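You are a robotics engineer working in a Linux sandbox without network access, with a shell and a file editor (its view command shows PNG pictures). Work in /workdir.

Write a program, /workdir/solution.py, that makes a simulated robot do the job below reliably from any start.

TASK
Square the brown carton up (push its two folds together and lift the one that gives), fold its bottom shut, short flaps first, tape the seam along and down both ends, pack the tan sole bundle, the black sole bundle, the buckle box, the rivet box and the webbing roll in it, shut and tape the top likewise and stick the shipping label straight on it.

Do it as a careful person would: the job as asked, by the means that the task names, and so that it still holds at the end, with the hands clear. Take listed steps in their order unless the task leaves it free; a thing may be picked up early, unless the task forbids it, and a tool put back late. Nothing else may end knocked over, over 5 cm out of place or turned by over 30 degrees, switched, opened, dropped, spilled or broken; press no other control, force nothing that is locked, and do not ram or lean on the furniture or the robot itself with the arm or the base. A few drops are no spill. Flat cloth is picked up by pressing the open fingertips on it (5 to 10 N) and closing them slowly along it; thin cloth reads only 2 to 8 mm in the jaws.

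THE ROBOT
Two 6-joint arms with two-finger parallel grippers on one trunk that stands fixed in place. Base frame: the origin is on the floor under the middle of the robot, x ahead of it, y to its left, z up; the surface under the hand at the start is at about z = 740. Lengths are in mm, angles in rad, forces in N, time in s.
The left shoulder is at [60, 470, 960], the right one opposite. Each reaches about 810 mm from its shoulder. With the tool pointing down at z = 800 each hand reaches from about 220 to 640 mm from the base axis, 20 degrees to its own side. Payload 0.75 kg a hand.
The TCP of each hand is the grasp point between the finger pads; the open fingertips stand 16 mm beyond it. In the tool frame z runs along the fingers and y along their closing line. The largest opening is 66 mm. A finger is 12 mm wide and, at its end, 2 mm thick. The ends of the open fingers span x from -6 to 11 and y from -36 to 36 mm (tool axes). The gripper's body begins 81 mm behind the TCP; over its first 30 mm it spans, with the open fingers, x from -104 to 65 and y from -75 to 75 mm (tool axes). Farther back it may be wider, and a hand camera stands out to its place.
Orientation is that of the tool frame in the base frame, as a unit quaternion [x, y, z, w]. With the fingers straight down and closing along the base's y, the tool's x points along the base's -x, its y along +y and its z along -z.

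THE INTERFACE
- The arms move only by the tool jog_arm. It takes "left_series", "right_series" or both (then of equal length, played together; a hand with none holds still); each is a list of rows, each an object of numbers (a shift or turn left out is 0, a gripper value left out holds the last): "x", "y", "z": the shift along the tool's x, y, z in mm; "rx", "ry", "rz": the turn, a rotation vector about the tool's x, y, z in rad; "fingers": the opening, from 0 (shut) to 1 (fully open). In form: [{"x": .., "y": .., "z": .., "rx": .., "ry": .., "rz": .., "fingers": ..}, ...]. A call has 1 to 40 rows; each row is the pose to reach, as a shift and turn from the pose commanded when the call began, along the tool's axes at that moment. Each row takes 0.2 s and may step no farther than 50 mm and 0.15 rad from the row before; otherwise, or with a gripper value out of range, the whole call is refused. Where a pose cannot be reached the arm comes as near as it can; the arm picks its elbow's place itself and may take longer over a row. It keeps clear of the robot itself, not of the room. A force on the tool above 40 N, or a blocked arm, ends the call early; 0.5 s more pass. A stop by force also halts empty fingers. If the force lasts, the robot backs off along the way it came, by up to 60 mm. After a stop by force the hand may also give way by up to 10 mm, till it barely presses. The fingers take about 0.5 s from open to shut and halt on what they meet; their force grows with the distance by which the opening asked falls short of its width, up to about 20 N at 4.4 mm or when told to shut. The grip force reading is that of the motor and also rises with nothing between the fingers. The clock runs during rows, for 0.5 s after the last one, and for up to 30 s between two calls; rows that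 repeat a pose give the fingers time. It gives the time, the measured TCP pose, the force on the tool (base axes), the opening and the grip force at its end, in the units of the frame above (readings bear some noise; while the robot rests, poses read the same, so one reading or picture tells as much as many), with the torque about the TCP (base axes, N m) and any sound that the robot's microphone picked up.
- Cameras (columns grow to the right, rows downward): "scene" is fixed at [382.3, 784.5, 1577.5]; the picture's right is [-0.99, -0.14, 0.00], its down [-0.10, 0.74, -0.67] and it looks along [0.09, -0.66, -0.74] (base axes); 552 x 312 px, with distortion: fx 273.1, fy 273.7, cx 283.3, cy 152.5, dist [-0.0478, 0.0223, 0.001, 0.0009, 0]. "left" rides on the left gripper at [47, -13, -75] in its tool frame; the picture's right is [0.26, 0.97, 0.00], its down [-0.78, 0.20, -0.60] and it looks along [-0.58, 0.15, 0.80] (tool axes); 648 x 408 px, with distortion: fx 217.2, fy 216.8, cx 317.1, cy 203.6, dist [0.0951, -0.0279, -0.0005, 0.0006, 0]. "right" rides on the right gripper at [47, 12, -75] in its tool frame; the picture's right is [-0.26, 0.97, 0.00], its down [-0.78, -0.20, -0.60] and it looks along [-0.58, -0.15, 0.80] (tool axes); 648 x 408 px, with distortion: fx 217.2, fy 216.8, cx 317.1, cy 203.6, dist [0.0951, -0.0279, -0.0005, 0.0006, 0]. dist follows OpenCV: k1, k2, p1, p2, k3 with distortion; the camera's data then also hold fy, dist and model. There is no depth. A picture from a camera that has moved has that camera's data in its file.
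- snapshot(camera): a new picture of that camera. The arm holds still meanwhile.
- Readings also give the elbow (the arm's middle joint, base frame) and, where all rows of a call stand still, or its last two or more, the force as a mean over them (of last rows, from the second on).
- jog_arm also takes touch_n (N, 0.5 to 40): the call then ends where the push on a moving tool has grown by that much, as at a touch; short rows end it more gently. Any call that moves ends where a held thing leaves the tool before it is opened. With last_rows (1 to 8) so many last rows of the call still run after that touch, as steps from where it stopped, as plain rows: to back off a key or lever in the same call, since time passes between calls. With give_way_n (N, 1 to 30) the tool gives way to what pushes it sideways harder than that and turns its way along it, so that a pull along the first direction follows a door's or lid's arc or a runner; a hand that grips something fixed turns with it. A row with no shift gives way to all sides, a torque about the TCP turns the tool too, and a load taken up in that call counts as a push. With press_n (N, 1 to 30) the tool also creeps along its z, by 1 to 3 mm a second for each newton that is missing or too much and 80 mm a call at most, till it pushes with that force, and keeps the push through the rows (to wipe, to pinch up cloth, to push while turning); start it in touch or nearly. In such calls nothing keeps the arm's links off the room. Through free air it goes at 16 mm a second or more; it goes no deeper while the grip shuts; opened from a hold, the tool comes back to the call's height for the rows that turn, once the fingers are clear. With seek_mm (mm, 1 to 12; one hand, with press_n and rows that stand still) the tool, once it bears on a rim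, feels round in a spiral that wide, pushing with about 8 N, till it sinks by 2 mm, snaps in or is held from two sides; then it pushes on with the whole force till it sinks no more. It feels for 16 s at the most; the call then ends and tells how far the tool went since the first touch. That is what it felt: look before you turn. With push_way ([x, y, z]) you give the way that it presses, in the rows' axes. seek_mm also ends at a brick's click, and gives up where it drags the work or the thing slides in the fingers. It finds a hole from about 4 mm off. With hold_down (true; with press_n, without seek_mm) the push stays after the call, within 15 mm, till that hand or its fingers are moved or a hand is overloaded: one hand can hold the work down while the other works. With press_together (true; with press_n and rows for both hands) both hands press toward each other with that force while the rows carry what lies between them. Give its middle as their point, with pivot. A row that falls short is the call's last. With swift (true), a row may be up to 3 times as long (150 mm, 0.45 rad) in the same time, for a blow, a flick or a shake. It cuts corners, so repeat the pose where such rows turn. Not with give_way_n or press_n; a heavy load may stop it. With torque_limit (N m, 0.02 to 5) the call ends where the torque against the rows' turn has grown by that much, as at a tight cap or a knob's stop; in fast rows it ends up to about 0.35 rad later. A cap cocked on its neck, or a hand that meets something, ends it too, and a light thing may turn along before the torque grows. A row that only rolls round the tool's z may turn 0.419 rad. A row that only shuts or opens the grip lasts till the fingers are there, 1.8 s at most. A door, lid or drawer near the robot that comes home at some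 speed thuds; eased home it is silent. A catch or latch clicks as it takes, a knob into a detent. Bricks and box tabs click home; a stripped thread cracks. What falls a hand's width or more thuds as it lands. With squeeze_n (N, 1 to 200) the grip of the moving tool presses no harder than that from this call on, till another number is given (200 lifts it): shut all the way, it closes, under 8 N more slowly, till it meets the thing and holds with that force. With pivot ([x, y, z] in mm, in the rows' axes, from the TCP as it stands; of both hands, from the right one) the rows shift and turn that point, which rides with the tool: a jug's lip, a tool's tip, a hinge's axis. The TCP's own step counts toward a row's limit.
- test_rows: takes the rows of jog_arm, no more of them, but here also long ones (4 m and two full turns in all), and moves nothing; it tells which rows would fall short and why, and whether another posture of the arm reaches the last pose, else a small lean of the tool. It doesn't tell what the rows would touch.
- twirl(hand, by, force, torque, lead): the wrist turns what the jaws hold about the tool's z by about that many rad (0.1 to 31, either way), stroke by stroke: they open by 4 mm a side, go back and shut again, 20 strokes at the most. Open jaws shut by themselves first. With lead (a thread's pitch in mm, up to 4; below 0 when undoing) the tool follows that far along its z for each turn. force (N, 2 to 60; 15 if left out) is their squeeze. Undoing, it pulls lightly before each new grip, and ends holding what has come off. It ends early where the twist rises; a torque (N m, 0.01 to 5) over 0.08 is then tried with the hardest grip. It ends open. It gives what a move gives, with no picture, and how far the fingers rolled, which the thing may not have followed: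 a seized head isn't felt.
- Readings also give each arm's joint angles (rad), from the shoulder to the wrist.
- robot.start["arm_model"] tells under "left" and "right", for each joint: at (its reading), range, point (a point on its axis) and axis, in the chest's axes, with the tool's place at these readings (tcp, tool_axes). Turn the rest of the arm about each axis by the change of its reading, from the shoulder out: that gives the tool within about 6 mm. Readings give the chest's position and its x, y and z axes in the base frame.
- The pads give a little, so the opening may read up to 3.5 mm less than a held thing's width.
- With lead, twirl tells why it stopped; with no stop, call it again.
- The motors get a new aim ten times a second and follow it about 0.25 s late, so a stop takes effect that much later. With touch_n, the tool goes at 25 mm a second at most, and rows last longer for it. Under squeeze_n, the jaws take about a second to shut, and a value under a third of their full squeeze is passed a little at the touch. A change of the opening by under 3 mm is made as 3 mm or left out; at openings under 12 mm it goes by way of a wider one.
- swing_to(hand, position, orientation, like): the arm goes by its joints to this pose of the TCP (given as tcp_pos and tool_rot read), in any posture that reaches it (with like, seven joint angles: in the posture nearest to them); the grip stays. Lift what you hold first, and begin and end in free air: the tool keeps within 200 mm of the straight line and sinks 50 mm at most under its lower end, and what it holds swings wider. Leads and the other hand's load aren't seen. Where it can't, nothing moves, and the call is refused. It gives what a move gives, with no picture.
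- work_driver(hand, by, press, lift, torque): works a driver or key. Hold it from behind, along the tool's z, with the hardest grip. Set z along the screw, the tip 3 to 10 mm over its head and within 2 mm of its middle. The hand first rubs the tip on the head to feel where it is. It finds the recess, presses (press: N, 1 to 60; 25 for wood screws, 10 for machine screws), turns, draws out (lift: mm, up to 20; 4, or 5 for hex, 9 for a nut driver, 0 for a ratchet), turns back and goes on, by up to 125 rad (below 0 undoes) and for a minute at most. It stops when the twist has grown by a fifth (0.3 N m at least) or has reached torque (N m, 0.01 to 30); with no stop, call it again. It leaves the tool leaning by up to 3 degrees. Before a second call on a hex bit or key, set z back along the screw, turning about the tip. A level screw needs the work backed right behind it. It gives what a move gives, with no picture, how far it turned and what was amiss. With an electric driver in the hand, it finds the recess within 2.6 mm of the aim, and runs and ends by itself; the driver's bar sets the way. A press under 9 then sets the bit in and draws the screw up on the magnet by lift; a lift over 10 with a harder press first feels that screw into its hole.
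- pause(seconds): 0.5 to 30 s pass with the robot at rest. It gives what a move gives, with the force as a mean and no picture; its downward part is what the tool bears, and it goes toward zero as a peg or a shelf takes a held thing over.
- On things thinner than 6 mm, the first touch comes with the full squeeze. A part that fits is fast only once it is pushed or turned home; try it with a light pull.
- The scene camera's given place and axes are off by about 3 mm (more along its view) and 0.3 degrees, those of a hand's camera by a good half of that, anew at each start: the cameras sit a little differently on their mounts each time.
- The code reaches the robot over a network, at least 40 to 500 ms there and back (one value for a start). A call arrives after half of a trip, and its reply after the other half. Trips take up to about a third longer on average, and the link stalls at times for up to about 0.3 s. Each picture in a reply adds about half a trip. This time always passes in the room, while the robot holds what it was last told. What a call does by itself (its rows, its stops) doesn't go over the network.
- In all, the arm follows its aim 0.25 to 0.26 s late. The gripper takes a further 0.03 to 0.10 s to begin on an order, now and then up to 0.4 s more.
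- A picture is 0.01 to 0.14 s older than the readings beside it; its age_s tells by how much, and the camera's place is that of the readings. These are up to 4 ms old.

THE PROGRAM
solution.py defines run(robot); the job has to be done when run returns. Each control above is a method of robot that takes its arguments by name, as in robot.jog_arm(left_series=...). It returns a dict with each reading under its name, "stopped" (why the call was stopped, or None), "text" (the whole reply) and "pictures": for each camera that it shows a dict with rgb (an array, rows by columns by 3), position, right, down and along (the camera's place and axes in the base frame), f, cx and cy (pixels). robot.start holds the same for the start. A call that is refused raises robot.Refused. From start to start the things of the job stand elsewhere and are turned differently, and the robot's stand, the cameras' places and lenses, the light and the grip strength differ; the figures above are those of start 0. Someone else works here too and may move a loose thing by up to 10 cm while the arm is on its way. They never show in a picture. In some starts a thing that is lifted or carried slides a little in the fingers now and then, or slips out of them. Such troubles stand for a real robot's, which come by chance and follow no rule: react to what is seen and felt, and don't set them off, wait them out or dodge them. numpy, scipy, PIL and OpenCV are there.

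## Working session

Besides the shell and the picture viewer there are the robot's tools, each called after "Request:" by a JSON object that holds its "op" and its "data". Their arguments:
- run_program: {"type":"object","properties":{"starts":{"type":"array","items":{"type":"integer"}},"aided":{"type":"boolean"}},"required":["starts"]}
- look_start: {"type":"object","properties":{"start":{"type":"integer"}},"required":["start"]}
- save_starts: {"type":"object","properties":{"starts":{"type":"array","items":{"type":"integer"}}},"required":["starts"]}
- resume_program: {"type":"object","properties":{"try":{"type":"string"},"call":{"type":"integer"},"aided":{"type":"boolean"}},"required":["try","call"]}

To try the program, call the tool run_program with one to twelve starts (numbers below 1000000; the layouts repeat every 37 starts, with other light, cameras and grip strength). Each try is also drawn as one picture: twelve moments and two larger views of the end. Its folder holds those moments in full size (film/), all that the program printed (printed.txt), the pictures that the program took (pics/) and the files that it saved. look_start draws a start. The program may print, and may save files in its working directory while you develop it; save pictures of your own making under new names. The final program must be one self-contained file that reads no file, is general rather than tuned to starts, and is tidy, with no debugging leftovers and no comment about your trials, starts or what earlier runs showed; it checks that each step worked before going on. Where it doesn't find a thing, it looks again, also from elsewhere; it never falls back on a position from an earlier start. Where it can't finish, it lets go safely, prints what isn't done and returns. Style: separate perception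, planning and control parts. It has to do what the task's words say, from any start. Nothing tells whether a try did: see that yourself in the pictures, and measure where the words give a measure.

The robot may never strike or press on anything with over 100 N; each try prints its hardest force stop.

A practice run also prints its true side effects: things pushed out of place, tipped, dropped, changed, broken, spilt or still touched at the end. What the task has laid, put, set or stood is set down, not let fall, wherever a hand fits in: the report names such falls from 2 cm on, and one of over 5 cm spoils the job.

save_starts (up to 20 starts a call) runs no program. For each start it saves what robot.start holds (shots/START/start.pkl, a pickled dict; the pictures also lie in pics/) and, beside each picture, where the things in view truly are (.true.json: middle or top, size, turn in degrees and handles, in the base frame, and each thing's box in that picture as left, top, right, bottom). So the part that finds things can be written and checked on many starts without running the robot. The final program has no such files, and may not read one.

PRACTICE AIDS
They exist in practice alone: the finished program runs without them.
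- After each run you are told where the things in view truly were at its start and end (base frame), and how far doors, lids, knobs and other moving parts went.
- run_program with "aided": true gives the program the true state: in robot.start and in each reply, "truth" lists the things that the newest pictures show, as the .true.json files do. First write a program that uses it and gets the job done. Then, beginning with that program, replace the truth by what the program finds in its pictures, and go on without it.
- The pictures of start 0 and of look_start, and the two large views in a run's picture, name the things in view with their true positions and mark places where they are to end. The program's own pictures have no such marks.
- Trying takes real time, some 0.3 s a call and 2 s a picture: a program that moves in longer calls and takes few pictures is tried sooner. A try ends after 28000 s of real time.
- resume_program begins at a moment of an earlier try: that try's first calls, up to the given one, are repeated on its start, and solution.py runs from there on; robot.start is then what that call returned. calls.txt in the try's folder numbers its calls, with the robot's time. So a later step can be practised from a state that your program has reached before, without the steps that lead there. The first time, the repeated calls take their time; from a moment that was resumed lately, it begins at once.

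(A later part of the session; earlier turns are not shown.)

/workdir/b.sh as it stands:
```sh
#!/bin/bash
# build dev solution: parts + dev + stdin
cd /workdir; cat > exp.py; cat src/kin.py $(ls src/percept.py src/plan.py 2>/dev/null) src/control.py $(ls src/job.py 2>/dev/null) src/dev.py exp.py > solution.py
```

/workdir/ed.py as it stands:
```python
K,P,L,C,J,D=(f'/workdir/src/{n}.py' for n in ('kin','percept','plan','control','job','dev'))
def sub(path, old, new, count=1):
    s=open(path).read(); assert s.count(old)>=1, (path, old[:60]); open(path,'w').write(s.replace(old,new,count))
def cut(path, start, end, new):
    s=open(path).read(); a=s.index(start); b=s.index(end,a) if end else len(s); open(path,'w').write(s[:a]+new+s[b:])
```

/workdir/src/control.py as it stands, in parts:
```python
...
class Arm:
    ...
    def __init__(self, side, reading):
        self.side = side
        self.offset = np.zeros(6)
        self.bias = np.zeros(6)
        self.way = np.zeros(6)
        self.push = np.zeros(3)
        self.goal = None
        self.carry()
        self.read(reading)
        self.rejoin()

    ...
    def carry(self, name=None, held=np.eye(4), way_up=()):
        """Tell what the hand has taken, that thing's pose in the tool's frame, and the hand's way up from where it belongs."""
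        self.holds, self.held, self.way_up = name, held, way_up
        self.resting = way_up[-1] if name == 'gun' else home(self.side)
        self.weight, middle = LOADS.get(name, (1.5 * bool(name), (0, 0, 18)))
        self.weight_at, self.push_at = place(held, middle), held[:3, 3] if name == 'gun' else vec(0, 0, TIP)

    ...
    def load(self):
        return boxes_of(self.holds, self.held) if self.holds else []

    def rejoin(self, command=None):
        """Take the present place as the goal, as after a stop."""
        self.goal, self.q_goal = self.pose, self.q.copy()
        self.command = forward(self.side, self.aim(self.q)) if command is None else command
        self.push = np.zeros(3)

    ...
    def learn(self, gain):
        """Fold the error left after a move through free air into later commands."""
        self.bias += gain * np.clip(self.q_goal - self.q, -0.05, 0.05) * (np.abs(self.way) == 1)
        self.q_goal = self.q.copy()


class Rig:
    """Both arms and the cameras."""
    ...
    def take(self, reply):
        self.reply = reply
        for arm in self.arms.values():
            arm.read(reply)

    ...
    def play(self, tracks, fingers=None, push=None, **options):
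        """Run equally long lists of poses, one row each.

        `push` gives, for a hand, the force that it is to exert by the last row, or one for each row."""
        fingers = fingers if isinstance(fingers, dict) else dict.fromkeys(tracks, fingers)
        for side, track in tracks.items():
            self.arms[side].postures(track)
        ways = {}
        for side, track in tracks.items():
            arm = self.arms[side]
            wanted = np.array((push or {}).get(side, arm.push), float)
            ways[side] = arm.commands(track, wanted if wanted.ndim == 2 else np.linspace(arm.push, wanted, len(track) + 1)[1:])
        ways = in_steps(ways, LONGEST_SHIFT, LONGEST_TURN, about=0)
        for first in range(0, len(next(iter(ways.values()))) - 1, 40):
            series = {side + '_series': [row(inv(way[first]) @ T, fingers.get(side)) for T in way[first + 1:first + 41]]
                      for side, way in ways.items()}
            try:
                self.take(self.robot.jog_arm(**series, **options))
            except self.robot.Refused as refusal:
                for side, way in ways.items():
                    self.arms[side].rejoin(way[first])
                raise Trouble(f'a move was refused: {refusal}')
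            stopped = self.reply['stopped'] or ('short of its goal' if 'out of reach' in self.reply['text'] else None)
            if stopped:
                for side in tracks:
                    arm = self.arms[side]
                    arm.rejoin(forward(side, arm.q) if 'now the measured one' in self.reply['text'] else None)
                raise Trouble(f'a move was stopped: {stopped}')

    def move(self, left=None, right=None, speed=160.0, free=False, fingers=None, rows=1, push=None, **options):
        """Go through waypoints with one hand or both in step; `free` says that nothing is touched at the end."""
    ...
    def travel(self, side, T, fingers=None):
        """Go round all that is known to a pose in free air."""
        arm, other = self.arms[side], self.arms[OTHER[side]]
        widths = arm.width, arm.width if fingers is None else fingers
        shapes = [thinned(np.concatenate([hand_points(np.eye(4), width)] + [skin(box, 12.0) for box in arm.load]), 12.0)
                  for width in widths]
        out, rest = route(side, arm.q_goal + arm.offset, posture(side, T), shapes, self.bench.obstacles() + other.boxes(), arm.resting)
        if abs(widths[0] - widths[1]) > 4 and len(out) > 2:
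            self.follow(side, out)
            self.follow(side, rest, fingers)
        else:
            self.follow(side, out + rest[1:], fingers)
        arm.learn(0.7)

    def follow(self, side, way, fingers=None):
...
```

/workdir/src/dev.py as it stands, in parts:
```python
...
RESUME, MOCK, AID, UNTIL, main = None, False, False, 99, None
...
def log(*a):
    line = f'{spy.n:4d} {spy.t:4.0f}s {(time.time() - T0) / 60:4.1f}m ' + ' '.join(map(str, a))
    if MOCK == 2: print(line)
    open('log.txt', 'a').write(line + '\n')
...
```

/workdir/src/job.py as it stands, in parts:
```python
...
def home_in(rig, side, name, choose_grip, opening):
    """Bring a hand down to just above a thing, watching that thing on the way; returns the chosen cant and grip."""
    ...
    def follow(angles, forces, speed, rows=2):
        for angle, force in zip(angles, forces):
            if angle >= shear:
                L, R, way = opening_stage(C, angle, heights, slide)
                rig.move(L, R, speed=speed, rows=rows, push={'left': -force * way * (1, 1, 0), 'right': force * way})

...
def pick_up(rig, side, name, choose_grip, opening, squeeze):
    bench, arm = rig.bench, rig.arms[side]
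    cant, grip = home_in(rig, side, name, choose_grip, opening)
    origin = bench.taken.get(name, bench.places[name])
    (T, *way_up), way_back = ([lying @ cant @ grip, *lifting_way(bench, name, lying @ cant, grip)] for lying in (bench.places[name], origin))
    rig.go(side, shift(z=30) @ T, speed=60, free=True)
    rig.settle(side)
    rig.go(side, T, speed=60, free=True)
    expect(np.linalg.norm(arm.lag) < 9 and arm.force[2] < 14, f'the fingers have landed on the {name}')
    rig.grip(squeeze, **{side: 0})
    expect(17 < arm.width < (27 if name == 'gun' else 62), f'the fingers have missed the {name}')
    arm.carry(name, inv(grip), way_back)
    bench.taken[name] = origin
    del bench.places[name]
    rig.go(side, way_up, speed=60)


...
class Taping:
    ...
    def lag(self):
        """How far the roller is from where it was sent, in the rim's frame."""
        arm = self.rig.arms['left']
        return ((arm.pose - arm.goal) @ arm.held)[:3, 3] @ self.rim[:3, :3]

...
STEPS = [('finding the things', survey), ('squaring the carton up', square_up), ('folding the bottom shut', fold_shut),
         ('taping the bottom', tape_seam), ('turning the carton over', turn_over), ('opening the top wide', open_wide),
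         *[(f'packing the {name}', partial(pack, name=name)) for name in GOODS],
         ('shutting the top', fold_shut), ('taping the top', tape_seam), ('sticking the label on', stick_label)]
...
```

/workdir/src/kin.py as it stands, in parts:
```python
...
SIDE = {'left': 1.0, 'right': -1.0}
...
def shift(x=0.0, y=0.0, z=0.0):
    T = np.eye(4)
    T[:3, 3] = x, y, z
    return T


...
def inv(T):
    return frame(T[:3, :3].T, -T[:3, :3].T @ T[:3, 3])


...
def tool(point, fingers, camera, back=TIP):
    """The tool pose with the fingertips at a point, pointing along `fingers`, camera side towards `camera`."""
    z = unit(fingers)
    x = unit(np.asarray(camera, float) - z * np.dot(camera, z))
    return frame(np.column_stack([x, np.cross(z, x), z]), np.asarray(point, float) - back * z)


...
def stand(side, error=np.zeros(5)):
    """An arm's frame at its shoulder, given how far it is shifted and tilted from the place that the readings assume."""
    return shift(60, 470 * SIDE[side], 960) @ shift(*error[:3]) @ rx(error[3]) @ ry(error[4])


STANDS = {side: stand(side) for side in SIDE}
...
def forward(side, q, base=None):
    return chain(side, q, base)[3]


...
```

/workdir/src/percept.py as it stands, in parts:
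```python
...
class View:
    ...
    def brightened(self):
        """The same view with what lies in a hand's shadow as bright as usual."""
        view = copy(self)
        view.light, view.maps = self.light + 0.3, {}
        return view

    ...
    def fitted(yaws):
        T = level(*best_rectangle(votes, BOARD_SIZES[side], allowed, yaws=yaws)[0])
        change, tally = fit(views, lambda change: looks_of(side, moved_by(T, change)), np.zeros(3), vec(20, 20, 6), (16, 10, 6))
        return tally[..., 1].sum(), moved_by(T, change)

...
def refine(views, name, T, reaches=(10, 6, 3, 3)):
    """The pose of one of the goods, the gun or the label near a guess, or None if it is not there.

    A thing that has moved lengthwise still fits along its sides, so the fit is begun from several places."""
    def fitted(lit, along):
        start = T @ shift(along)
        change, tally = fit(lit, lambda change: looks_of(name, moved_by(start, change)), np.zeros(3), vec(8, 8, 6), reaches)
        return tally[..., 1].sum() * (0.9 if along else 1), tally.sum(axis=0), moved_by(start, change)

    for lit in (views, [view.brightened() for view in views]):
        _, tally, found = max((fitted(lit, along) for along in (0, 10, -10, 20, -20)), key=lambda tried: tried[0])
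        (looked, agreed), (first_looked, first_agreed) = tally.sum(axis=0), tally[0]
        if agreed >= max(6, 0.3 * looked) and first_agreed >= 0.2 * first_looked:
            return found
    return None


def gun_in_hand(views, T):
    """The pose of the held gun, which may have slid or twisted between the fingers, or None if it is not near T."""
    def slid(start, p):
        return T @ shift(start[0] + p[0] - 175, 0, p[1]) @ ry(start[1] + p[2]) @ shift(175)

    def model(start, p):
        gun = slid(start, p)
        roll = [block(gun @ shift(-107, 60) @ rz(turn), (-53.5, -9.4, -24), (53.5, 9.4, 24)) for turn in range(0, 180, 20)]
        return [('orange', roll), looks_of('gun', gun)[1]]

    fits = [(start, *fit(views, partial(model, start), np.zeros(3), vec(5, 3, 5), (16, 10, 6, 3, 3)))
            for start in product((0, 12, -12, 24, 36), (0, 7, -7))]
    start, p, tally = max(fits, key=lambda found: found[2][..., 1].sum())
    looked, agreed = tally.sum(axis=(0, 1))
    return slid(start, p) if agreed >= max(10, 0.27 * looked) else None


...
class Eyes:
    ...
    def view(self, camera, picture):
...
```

```bash
cd /workdir && cat > p3.py <<'E'
from ed import *
sub(P, "(0.9 if along else 1)", "(0.85 if along else 1)")
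sub(P, '''    for lit in (views, [view.brightened() for view in views]):
        _, tally, found = max((fitted(lit, along) for along in (0, 10, -10, 20, -20)), key=lambda tried: tried[0])
''', '''    alongs = (0, 10, -10, 20, -20) if name == 'gun' or name.endswith('box') else (0,)
    for lit in (views, [view.brightened() for view in views]):
        _, tally, found = max((fitted(lit, along) for along in alongs), key=lambda tried: tried[0])
''')
sub(P, "A thing that has moved lengthwise still fits along its sides, so the fit is begun from several places.",
       "The gun or a box that has moved lengthwise still fits along its sides, so that fit is begun from several places.")
sub(C, '''        self.goal = None
        self.carry()''', '''        self.goal, self.adrift = None, False
        self.carry()''')
sub(C, '''                for side in tracks:
                    arm = self.arms[side]
                    arm.rejoin(forward(side, arm.q) if 'now the measured one' in self.reply['text'] else None)
                raise''', '''                for side in tracks:
                    self.arms[side].rejoin()
                    self.arms[side].adrift = True
                raise''')
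sub(C, '''        if abs(widths[0] - widths[1]) > 4 and len(out) > 2:
            self.follow(side, out)
            self.follow(side, rest, fingers)
        else:
            self.follow(side, out + rest[1:], fingers)
        arm.learn(0.7)
''', '''        if len(out) > 2 and (arm.adrift or abs(widths[0] - widths[1]) > 4):
            self.follow(side, out)
            out = out[-1:]
        self.anchor(side)
        self.follow(side, out + rest[1:], fingers)
        self.anchor(side)
        arm.learn(0.7)

    def anchor(self, side):
        """Rows only tell changes, and a stop leaves it unknown what they start from; so give the pose outright, in free air."""
        arm = self.arms[side]
        if arm.adrift:
            T = stand(side) @ inv(STANDS[side]) @ arm.command
            with suppress(self.robot.Refused):
                self.take(self.robot.swing_to(hand=side, position=T[:3, 3].tolist(), like=list(self.reply[side + '_joint angles']),
                                              orientation=Rotation.from_matrix(T[:3, :3]).as_quat().tolist()))
                arm.adrift = bool(self.reply['stopped'])
''')
E
python3 p3.py; grep -n "taken" src/*.py | grep -v dev | cut -c1-200; sed -n 10,40p mock.py | cut -c1-220
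```

```text
src/control.py:74:        """Tell what the hand has taken, that thing's pose in the tool's frame, and the hand's way up from where it belongs."""
src/job.py:419:    origin = bench.taken.get(name, bench.places[name])
src/job.py:428:    bench.taken[name] = origin
src/job.py:449:    """Lay the gun, or one of the goods, down where it was first taken from."""
src/job.py:456:    rig.bench.places[arm.holds] = rig.bench.taken.pop(arm.holds)
src/job.py:662:# The job.  Each step begins with a look, so that it can be taken up again after trouble.
src/job.py:782:        if name in bench.taken and name not in bench.places and is_packed(rig, name):
src/percept.py:462:def search_goods(views, names, middle, taken):
src/percept.py:463:    """Rough poses of those of the named goods that show within reach of a place, leaving out the `taken` boxes."""
src/percept.py:466:    for box in taken:
src/percept.py:781:    `places` has the poses of the loose things that lie about, `taken` those from which things were picked up,
src/percept.py:787:        self.packed, self.taken, self.feeder = {}, {}, found.get('label')
src/plan.py:437:    """Where the flat carton is to be shifted next on its way to a place where it can be opened and taken up."""
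src/plan.py:570:    """The comfort with which the next two goods can be taken up beside the carton and set down in it."""
        def __init__(s):
            s.start=pickle.load(open(f'/workdir/shots/{start}/start.pkl','rb')); s.T=truthutil.things(start)
            s.start['truth']=list(s.T.values()); s.w={'left':66,'right':66}; s.t=0
        def adopt(s,g): pass
        def rep(s):
            r=dict(s.start); r['pictures']={}; r['text']='t:'; r['t']=s.t; r['truth']=[]
            for h,a in ns['g'].arms.items():
                r[h+'_joint angles']=list(np.insert(a.q_goal,2,0)); r[h+'_grip_width']=s.w[h]
            return r
        def jog_arm(s,**k):
            s.t+=0.8+0.2*max(len(k.get(h+'_series',[])) for h in s.w)
            for h in s.w:
                prev=np.eye(4)
                for r in k.get(h+'_series',[]):
                    T=N.nudge(np.array([r[a] for a in ('x','y','z','rx','ry','rz')])); d=N.as_six(N.inv(prev)@T); prev=T
                    if np.linalg.norm(d[:3])>50 or np.linalg.norm(d[3:])>.15: print('ROW TOO LONG',d)
                    if 'fingers' in r: s.w[h]=r['fingers']*66 or ((40 if h=='right' else 22) if ns['spy'].tag=='pick_up' else 2.5)
            return s.rep()
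        def pause(s,seconds): s.t+=seconds; return s.rep()
    m=M(); L=pickle.load(open('/workdir/layouts.pkl','rb'))[start%37]
    def survey(rig):
        rig.move(N.leaning('left',*N.SURVEY[0]),N.leaning('right',*N.SURVEY[0]))
        rig.bench=N.Bench(L)
        for side,board in rig.bench.boards.items():
            for way,a in zip(N.FROM_ABOVE,(0,70)): N.look_from(rig,side,board[:3,3]+(a,0,50),*way)
    ns['STEPS'][0]=('survey',survey); ns['Rig'].look=lambda s,c:None
    rng=np.random.default_rng(start); last=[None]
    def noisy(v,e):
        if '-n' not in sys.argv or isinstance(e,N.Tube) or last[0] is not None and e.near(last[0],1,1): return e,1.0
        last[0]=e.changed(x=e.x+rng.uniform(-7,7),y=e.y+rng.uniform(-7,7),yaw=e.yaw+(rng.uniform(-4,7) if e.yaw<60 else rng.uniform(-3,4))); return last[0],1.0
    ns['carton_views']=lambda *a:[]; ns['find_carton']=noisy
```

```bash
cd /workdir && cat > p4.py <<'E'
from ed import *
sub(J, '''    cant, grip = home_in(rig, side, name, choose_grip, opening)
    origin = bench.taken.get(name, bench.places[name])
''', '''    expected = bench.places.get(name)
    cant, grip = home_in(rig, side, name, choose_grip, opening)
    moved = expected is None or np.linalg.norm((bench.places[name] - expected)[:3, 3]) > 25
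    origin = bench.taken.get(name, bench.places[name] if moved else expected)
''')
E
python3 p4.py; grep -n "TRUE" src/dev.py | grep -i "gun" | cut -c1-330; grep -h "   gun \[" runs/08[6-9]*/log.txt runs/09*/log.txt | python3 -c "
import sys,re,numpy as np
R=[]
for l in sys.stdin:
    m=re.search(r'gun \[(.*)\] TRUE (\S+) (\S+)',l)
    if m: v=list(map(float,m.group(1).split())); R.append((v[0]-float(m.group(2)),v[2]-float(m.group(3)),float(m.group(2)),float(m.group(3))))
R=np.array(R); print(len(R)); print(np.percentile(R,(0,2,10,25,50,75,90,98,100),axis=0).T.round(1))
"; cat t42.py | cut -c1-250
```

```text
117:        s += f" TRUE {(c0-gun_at(0,0,l)[:3,:3]@(-141,50,0)).round()} lean {l:.0f} {tell(c)}"
72
[[ -2.   -2.   -0.9   1.    3.    5.    6.    7.    8. ]
 [-13.   -3.   -1.9   0.    3.    5.    9.8  12.6  16. ]
 [ -4.   -3.   -2.   -1.    0.    0.    1.   17.5  23. ]
 [-14.  -13.  -11.   -3.   -1.    2.    4.   13.5  18. ]]
from vlib import *
ims=[]
for run in sorted(glob.glob('runs/07[6-9]*')+glob.glob('runs/08*')+glob.glob('runs/09*')):
    try: S=load(run[5:])
    except Exception as e: continue
    for s in S:
        if s['cam']=='left' and s['state'] and s['state']['arms']['left'].get('holds')=='gun':
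            try: r=rig_of(s); v=view_of(s)
            except Exception as e: continue
            a=r.arms['left']; T=a.pose@a.held; t=s['truth'].get('red tape gun'); c,h=place(inv(T),t['centre']),place(inv(T),t['handles'][0])
            G=gun_in_hand([v],T); print(run,s['n'],'red tape gun' in s['now'],None if G is None else (inv(T)@G)[:3,3].round(),f'TRUE {c[0] + 141:.0f} {c[2] + (c[2] - h[2]) * 141 / 93:.0f}')
            G=T if G is None else G
            roll = [block(G @ shift(-107, 60) @ rz(turn), (-53.5, -9.4, -24), (53.5, 9.4, 24)) for turn in range(0, 180, 20)]
            ims.append(draw(v,[('o',roll)]+looks_of('gun',G)))
tile(ims[-4:],2,'v/a.png')
```

```bash
cd /workdir && cat > p5.py <<'E'
from ed import *
sub(P, '''    return slid(start, p) if agreed >= max(10, 0.27 * looked) else None
''', '''    return slid(start, p) @ shift(-3, 0, -3) if agreed >= max(10, 0.27 * looked) else None  # boxes overstate rounded parts
''')
E
python3 p5.py; grep -n "== 3" runs/092_start324/log.txt; ./b.sh <<'E'
RESUME=('092_start324','s3'); UNTIL=4
_steps = STEPS[3]
def provoked(rig):
    if not getattr(rig, 'provoked', 0):
        rig.provoked = 1
        Ts = {'left': tool((330, 230, 790), (0, 0, -1), (-1, 0, 0)), 'right': tool((300, -400, 790), (0, 0, -1), (-1, 0, 0))}
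        for side in SIDE: rig.travel(side, Ts[side], 0)
        rig.move(**{side: shift(z=-110) @ T for side, T in Ts.items()}, speed=30)
    _steps[1](rig)
STEPS[3] = (_steps[0], provoked)
_anchor = Rig.anchor
def anchor(self, side):
    a = self.arms[side]; was = a.adrift; lag = a.lag.copy(); _anchor(self, side)
    if was: log('   ANCHOR', side, 'adrift', a.adrift, lag.round(1), '->', a.lag.round(1))
Rig.anchor = anchor
E
python3 -c "
import pickle; print(pickle.load(open('/workdir/runs/092_start324/mark_s3.pkl','rb'))['n'])"; sed -i 's/for h, d in st\[.arms.\].items(): g.arms\[h\].__dict__.update(deepcopy(d))/&/' src/dev.py
```

```text
63: 218  376s  7.0m == 3 taping the bottom
218
```

Request:
{"op": "resume_program", "data": {"try": "092_start324", "call": 218, "aided": true}}

```text
start 324: the program ran to its end; ended at 570 s after 103 calls; force stops 1, the hardest at 59 N; side effects: none; picture: runs/095_start324/film.png
truly, at the start (base frame, mm): tan sole bundle middle [426.0, -172.0, 768.0], turned -84.0 degrees; brown carton inside top [395.0, 150.0, 823.0], turned -90.0 degrees; black sole bundle middle [431.0, -262.0, 768.0], turned -84.0 degrees; buckle box middle [581.0, -157.0, 767.0], turned -91.0 degrees; rivet box middle [585.0, -234.0, 765.0], turned -91.0 degrees; webbing roll middle [574.0, -318.0, 761.0], turned -87.0 degrees; shipping label middle [517.0, 510.0, 824.0], turned -86.0 degrees; brown carton left bottom flap middle [353.0, 180.0, 748.0], turned to 0.0 degrees (shut 90.0, open 0.0); brown carton front bottom flap middle [349.0, 150.0, 742.0], turned to 0.0 degrees (shut 90.0, open 0.0); brown carton left wall middle [440.0, 180.0, 748.0], turned to 2.0 degrees (shut 90.0, open 0.0); brown carton back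 bottom flap middle [349.0, -10.0, 751.0], turned to 0.0 degrees (shut 90.0, open 0.0); brown carton back wall middle [440.0, -10.0, 751.0], turned to 178.0 degrees (shut 90.0, open 0.0); brown carton left top flap middle [527.0, 180.0, 748.0], turned to 0.0 degrees (shut 90.0, open 0.0); brown carton front top flap middle [531.0, 150.0, 742.0], turned to 0.0 degrees (shut 90.0, open 0.0); brown carton back top flap middle [531.0, -10.0, 751.0], turned to 0.0 degrees (shut 90.0, open 0.0); red tape gun middle [455.0, 356.0, 778.0], turned 4.0 degrees
truly, at the end (base frame, mm): brown carton middle [323.0, 70.0, 871.0], turned -128.0 degrees; tan sole bundle middle [425.0, -183.0, 768.0], turned -90.0 degrees; brown carton inside top [387.0, 20.0, 916.0], turned -128.0 degrees; black sole bundle middle [431.0, -263.0, 768.0], turned -84.0 degrees; buckle box middle [581.0, -157.0, 767.0], turned -91.0 degrees; rivet box middle [585.0, -235.0, 765.0], turned -91.0 degrees; webbing roll middle [574.0, -318.0, 761.0], turned -87.0 degrees; shipping label middle [517.0, 510.0, 824.0], turned -86.0 degrees; brown carton right wall middle [318.0, -69.0, 871.0], turned to 89.4 degrees (shut 90.0, open 0.0); brown carton right bottom flap middle [343.0, -37.0, 918.0], turned to 90.0 degrees (shut 90.0, open 0.0); brown carton left bottom flap middle [430.0, 76.0, 918.0], turned to 90.0 degrees (shut 90.0, open 0.0); brown carton left wall middle [455.0, 108.0, 871.0], turned to 89.4 degrees (shut 90.0, open 0.0); brown carton front bottom flap middle [355.0, 45.0, 922.0], turned to 90.2 degrees (shut 90.0, open 0.0); brown carton back bottom flap middle [419.0, -6.0, 922.0], turned to 90.3 degrees (shut 90.0, open 0.0); brown carton back wall middle [451.0, -31.0, 871.0],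 turned to 90.6 degrees (shut 90.0, open 0.0); brown carton right top flap middle [319.0, -68.0, 784.0], turned to 1.3 degrees (shut 90.0, open 0.0)
truly, parts that move: brown carton left bottom flap turns from 90 (shut) to 0 (open) degrees: 0 at the start, 0 to 133.1 on the way, 90 at the end; brown carton front bottom flap turns from 90 (shut) to 0 (open) degrees: 0 at the start, -1.2 to 90.3 on the way, 90.2 at the end; brown carton left wall turns from 90 (shut) to 0 (open) degrees: 2 at the start, 2 to 135 on the way, 89.4 at the end; brown carton back bottom flap turns from 90 (shut) to 0 (open) degrees: 0 at the start, -5.9 to 90.3 on the way, 90.3 at the end; brown carton back wall turns from 90 (shut) to 0 (open) degrees: 178 at the start, 45 to 178 on the way, 90.6 at the end; brown carton left top flap turns from 90 (shut) to 0 (open) degrees: 0 at the start, 0 to 0 on the way, 0 at the end; brown carton front top flap turns from 90 (shut) to 0 (open) degrees: 0 at the start, -0.8 to 3 on the way, 1 at the end; brown carton back top flap turns from 90 (shut) to 0 (open) degrees: 0 at the start, 0 to 1.4 on the way, 1.1 at the end
221 Trouble: a move was stopped: stopped in row 11 (right hand): the force on the tool passed its limit at 59 N (the readings are from after the stop); the commanded pose is now the measured one
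321 finished
```

```bash
cd /workdir && ls && grep ANCHOR runs/095_start324/log.txt | head; python3 t44.py 095_start324 | tail -20; cat runs/095_start324/printed.txt | tail -20
```

```text
K.py
an1.py
an2.py
an3.py
an4.py
b.sh
cal1.py
cal2.py
cal3.py
colors.py
design.py
e1.py
ed.py
exp.py
fb.sh
jl.py
keep
lay.py
layouts.pkl
lg.py
lg2.sh
lib0.py
mklay.py
mock.py
mockall.sh
mont.py
p1.py
p2.py
p3.py
p4.py
p5.py
pics
plot.py
rb.sh
runs
shots
solution.py
src
src_ctx3
start0
t1.py
t10.py
t11.py
t12.py
t13.py
t14.py
t15.py
t16.py
t17.py
t18.py
t19.py
t2.py
t20.py
t21.py
t22.py
t23.py
t24.py
t25.py
t26.py
t27.py
t28.py
t29.py
t3.py
t30.py
t31.py
t32.py
t33.py
t34.py
t35.py
t36.py
t37.py
t38.py
t39.py
t4.py
t40.py
t41.py
t42.py
t43.py
t44.py
t45.py
t46.py
t47.py
t5.py
t6.py
t7.py
t8.py
t9.py
tlib.py
tr.py
truecal.pkl
truthutil.py
v
vlib.py
 228  394s  6.3m    ANCHOR left adrift False [-2.9  3.4  0. ] -> [ 3.  -3.6  6.5]
 230  398s  6.4m    ANCHOR right adrift False [ 2.1 -3.5  2.7] -> [ 2.3 -0.6  3.1]
095_start324
   221 stopped in row 11 (right hand): the force on the tool passed its limit at 59 N (the readings are from after th
    left 1 6 shift [-0.2  0.9 -0.6] rot [ 0.1  0.1 -0.1] rms 1.5
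    right 1 6 shift [-2.4 -0.9 -2.1] rot [-0.6  0.5  0.3] rms 2.4
221 Trouble: a move was stopped: stopped in row 11 (right hand): the force on the tool passed its limit at 59 N (the readings are from after the stop); the commanded pose is now the measured one
321 finished
```

```bash
cd /workdir && cat src/control.py
```

```text
# ======================================================================
# Control: soft arms made to follow poses
# ======================================================================

FRICTION_BAND = vec(0.005, 0.010, 0.008, 0.003, 0.0023, 0.005)
SAG = np.array([[0, 0, 0, 0], [0.0165, 0.010, 0.0024, 0], [0, 0.0098, 0.0022, 0],
                [0, 0, 0.009, 0], [0, 0, 0.005, 0], [0, 0, 0, 0]])
COMPLIANCE = vec(0.0105, 0.0035, 0.003, 0.022, 0.0125, 0.012)
LOADS = {'gun': (4.0, (-130, 45, 0)), 'label': (0.0, (0, 0, 0))}
ROW_TIME, ROW_SHIFT, ROW_TURN, LONGEST_SHIFT, LONGEST_TURN = 0.2, 32.0, 0.10, 46.0, 0.14


def in_steps(ways, step, turn, least=1, about=TIP):
    """Equally long lists of poses, filled in alike so that no step is longer than given."""
    filled = {side: way[:1] for side, way in ways.items()}
    for k in range(len(next(iter(ways.values()))) - 1):
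        gaps = np.array([as_six(inv(way[k]) @ way[k + 1]) for way in ways.values()])
        count = max(least, int(np.ceil(max(np.linalg.norm(gaps[:, :3], axis=1).max() / step,
                                           np.linalg.norm(gaps[:, 3:], axis=1).max() / turn))))
        for side, way in ways.items():
            filled[side] += [between(way[k], way[k + 1], i / count, about) for i in range(1, count + 1)]
    return filled


def row(change, fingers):
    values = dict(zip(('x', 'y', 'z', 'rx', 'ry', 'rz'), as_six(change).tolist()))
    return values if fingers is None else {**values, 'fingers': float(np.clip(fingers / 66.0, 0, 1))}


class Arm:
    """One arm: turns wanted tool poses into commands that allow for sag and joint friction."""

    def __init__(self, side, reading):
        self.side = side
        self.offset = np.zeros(6)
        self.bias = np.zeros(6)
        self.way = np.zeros(6)
        self.push = np.zeros(3)
        self.goal, self.adrift = None, False
        self.carry()
        self.read(reading)
        self.rejoin()

    def read(self, reading):
        self.q = np.delete(reading[self.side + '_joint angles'], 2)
        self.force = np.array(reading[self.side + '_wrist_force'])
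        self.width = reading[self.side + '_grip_width']

    def sag(self, q):
        """How far the joints yield to gravity, to the load and to the push that the hand is to give."""
        axes, points, links = joint_axes(self.side, q)
        torque = (np.cross(axes, place(links[3], self.push_at) - points) @ self.push
                  + np.cross(axes, place(links[3], self.weight_at) - points)[:, 2] * self.weight) / 1000
        return (SAG * gravity_levers(self.side, q)).sum(1) - COMPLIANCE * torque

    @property
    def pose(self):
        """Where the tool is believed to be."""
        return forward(self.side, self.q + self.offset)

    @property
    def lag(self):
        """How far the fingertips are from where they were sent."""
        return tip_of(self.pose) - tip_of(self.goal)

    def boxes(self):
        """Boxes round the arm and what it holds."""
        return (hand_boxes(self.pose, self.width) + limb_solids(self.side, self.q)[:2]
                + [place(self.pose, box) for box in self.load])

    def carry(self, name=None, held=np.eye(4), way_up=()):
        """Tell what the hand has taken, that thing's pose in the tool's frame, and the hand's way up from where it belongs."""
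        self.holds, self.held, self.way_up = name, held, way_up
        self.resting = way_up[-1] if name == 'gun' else home(self.side)
        self.weight, middle = LOADS.get(name, (1.5 * bool(name), (0, 0, 18)))
        self.weight_at, self.push_at = place(held, middle), held[:3, 3] if name == 'gun' else vec(0, 0, TIP)

    @property
    def load(self):
        return boxes_of(self.holds, self.held) if self.holds else []

    def rejoin(self, command=None):
        """Take the present place as the goal, as after a stop."""
        self.goal, self.q_goal = self.pose, self.q.copy()
        self.command = forward(self.side, self.aim(self.q)) if command is None else command
        self.push = np.zeros(3)

    def aim(self, q):
        """The joint command that brings the readings to q."""
        return q - self.sag(q) + FRICTION_BAND * self.way + self.bias

    def postures(self, poses):
        """The joint readings to aim for along a list of poses."""
        q, found = self.q_goal + self.offset, []
        for T in poses:
            after = nearest_posture(self.side, T, q)
            if after is None or joint_margin(after) < 0.03 or np.abs(after - q).max() > 0.9:
                raise Trouble(f'the {self.side} arm cannot reach {np.round(T[:3, 3])}')
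            q = after
            found.append(q - self.offset)
        return found

    def commands(self, poses, pushes):
        """The poses to command, beginning with the present command, for the hand to pass through these."""
        found = [self.command]
        for T, q, self.push in zip(poses, self.postures(poses), pushes):
            self.way = np.clip(self.way + (q - self.q_goal) / 0.0015, -1, 1)
            self.goal, self.q_goal, self.command = T, q, forward(self.side, self.aim(q))
            found.append(self.command)
        return found

    def correct(self, offset, base):
        """From now on take the joints to stand this much beyond their readings, and the shoulder to be at `base`."""
        self.command = base @ inv(STANDS[self.side]) @ self.command
        self.offset, STANDS[self.side] = offset, base
        self.goal = forward(self.side, self.q_goal + offset)

    def learn(self, gain):
        """Fold the error left after a move through free air into later commands."""
        self.bias += gain * np.clip(self.q_goal - self.q, -0.05, 0.05) * (np.abs(self.way) == 1)
        self.q_goal = self.q.copy()


class Rig:
    """Both arms and the cameras."""

    def __init__(self, robot):
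        self.robot = robot
        self.arms = {side: Arm(side, robot.start) for side in SIDE}
        self.eyes = Eyes(self.arms)
        self.reply = robot.start
        self.bench = None
        self.set_down, self.again = {}, False

    def take(self, reply):
        self.reply = reply
        for arm in self.arms.values():
            arm.read(reply)

    def look(self, camera):
        return self.eyes.view(camera, self.robot.snapshot(camera=camera)['pictures'][camera])

    def calibrate(self, views, things, reaches):
        """Fit the errors of the arms and cameras to views of some things; returns the poses of those."""
        things = self.eyes.calibrate(views, things, reaches)
        for side, arm in self.arms.items():
            error = self.eyes.errors[side]
            arm.correct(np.radians(error[Eyes.JOINTS]), stand(side, error[Eyes.STAND]))
        return things

    def play(self, tracks, fingers=None, push=None, **options):
        """Run equally long lists of poses, one row each.

        `push` gives, for a hand, the force that it is to exert by the last row, or one for each row."""
        fingers = fingers if isinstance(fingers, dict) else dict.fromkeys(tracks, fingers)
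        for side, track in tracks.items():
            self.arms[side].postures(track)
        ways = {}
        for side, track in tracks.items():
            arm = self.arms[side]
            wanted = np.array((push or {}).get(side, arm.push), float)
            ways[side] = arm.commands(track, wanted if wanted.ndim == 2 else np.linspace(arm.push, wanted, len(track) + 1)[1:])
        ways = in_steps(ways, LONGEST_SHIFT, LONGEST_TURN, about=0)
        for first in range(0, len(next(iter(ways.values()))) - 1, 40):
            series = {side + '_series': [row(inv(way[first]) @ T, fingers.get(side)) for T in way[first + 1:first + 41]]
                      for side, way in ways.items()}
            try:
                self.take(self.robot.jog_arm(**series, **options))
            except self.robot.Refused as refusal:
                for side, way in ways.items():
                    self.arms[side].rejoin(way[first])
                raise Trouble(f'a move was refused: {refusal}')
            stopped = self.reply['stopped'] or ('short of its goal' if 'out of reach' in self.reply['text'] else None)
            if stopped:
                for side in tracks:
                    self.arms[side].rejoin()
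                    self.arms[side].adrift = True
                raise Trouble(f'a move was stopped: {stopped}')

    def move(self, left=None, right=None, speed=160.0, free=False, fingers=None, rows=1, push=None, **options):
        """Go through waypoints with one hand or both in step; `free` says that nothing is touched at the end."""
        ways = {side: way if isinstance(way, list) else [way]
                for side, way in (('left', left), ('right', right)) if way is not None}
        count = max(len(way) for way in ways.values())
        ways = {side: [self.arms[side].goal] + way + way[-1:] * (count - len(way)) for side, way in ways.items()}
        step = min(ROW_SHIFT, speed * ROW_TIME)
        change = max([np.linalg.norm(force - self.arms[side].push) for side, force in (push or {}).items()], default=0)
        ways = in_steps(ways, step, min(ROW_TURN, step / 100), max(rows, int(change / count / 3) + 1))
        self.play({side: way[1:] for side, way in ways.items()}, fingers, push, **options)
        for side in ways if free else ():
            self.arms[side].learn(0.7)

    def go(self, side, way, **options):
        self.move(**{side: way}, **options)

    def travel(self, side, T, fingers=None):
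        """Go round all that is known to a pose in free air."""
        arm, other = self.arms[side], self.arms[OTHER[side]]
        widths = arm.width, arm.width if fingers is None else fingers
        shapes = [thinned(np.concatenate([hand_points(np.eye(4), width)] + [skin(box, 12.0) for box in arm.load]), 12.0)
                  for width in widths]
        out, rest = route(side, arm.q_goal + arm.offset, posture(side, T), shapes, self.bench.obstacles() + other.boxes(), arm.resting)
        if len(out) > 2 and (arm.adrift or abs(widths[0] - widths[1]) > 4):
            self.follow(side, out)
            out = out[-1:]
        self.anchor(side)
        self.follow(side, out + rest[1:], fingers)
        self.anchor(side)
        arm.learn(0.7)

    def anchor(self, side):
        """Rows only tell changes, and a stop leaves it unknown what they start from; so give the pose outright, in free air."""
        arm = self.arms[side]
        if arm.adrift:
            T = stand(side) @ inv(STANDS[side]) @ arm.command
            with suppress(self.robot.Refused):
                self.take(self.robot.swing_to(hand=side, position=T[:3, 3].tolist(), like=list(self.reply[side + '_joint angles']),
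                                              orientation=Rotation.from_matrix(T[:3, :3]).as_quat().tolist()))
                arm.adrift = bool(self.reply['stopped'])

    def follow(self, side, way, fingers=None):
        """Pass through postures at an even pace."""
        poses = [forward(side, q) for q in way]
        steps = np.array([as_six(inv(A) @ B) for A, B in zip(poses, poses[1:])])
        rows = np.r_[0, np.cumsum(np.maximum(np.linalg.norm(steps[:, :3], axis=1) / ROW_SHIFT,
                                             np.linalg.norm(steps[:, 3:], axis=1) / ROW_TURN))]
        times = np.linspace(0, rows[-1], int(rows[-1]) + 2)[1:]
        track = [forward(side, q) for q in np.column_stack([np.interp(times, rows, joint) for joint in np.transpose(way)])]
        self.play({side: track}, fingers, {side: np.zeros((len(track), 3))})

    def settle(self, *sides):
        """Work off the remaining error of hands that hang free."""
        for _ in range(3):
            late = [side for side in sides if np.linalg.norm(self.arms[side].lag) > 1.5]
            if not late:
                break
            self.move(**{side: self.arms[side].goal for side in late}, free=True)

    def rehearse(self, starts, ends, tolerance=1.0, speed=25.0):
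        """Repeat a short approach through free air, correcting it each time, until it ends at the right height."""
        for _ in range(5):
            self.move(**{side: [starts[side], ends[side]] for side in ends}, speed=speed)
            if all(abs(self.arms[side].lag[2]) < tolerance for side in ends):
                break
            for side in ends:
                self.arms[side].learn(0.9)

    def wait(self, seconds):
        self.take(self.robot.pause(seconds=seconds))

    def grip(self, squeeze=200.0, **widths):
        """Open or shut hands and wait until the fingers have come to rest."""
        for _ in range(4):
            before = {side: self.arms[side].width for side in widths}
            self.take(self.robot.jog_arm(**{side + '_series': [row(np.eye(4), width)] * 2 for side, width in widths.items()},
                                         squeeze_n=squeeze))
            if all(min(abs(self.arms[side].width - value) for value in (before[side], widths[side] or -9)) < 1.5 for side in widths):
                break
```

```bash
cd /workdir && cat fb.sh b.sh mockall.sh; ./b.sh <<'E'
AID=False
E
timeout 560 ./mockall.sh 0 6 18 22 2>&1 | tail -20
```

```text
#!/bin/bash
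cd /workdir; cat src/kin.py src/percept.py src/plan.py src/control.py src/job.py > solution.py; python3 -c "import ast,sys; ast.parse(open('solution.py').read())" && wc solution.py
#!/bin/bash
# build dev solution: parts + dev + stdin
cd /workdir; cat > exp.py; cat src/kin.py $(ls src/percept.py src/plan.py 2>/dev/null) src/control.py $(ls src/job.py 2>/dev/null) src/dev.py exp.py > solution.py
#!/bin/bash
# mockall.sh [starts...]
S="${@:-$(seq 0 36)}"
export OMP_NUM_THREADS=1 OPENBLAS_NUM_THREADS=1
echo $S | tr ' ' '\n' | xargs -P 2 -I{} sh -c 'python3 mock.py $FLAGS {} > /tmp/mock_{}.txt 2>&1'
for s in $S; do cat /tmp/mock_$s.txt | cut -c1-170 | tr '\n' '|' | sed 's/  */ /g' | cut -c1-420; echo; done
[0] 494 finished| calls 496 sim 1186s cpu 27s|

[6] 513 finished| calls 515 sim 1209s cpu 28s open_tube/r/tan s:2|

[18] 493 finished| calls 495 sim 1181s cpu 37s|

[22] 508 finished| calls 510 sim 1213s cpu 29s open_tube/l/gun:3|
```

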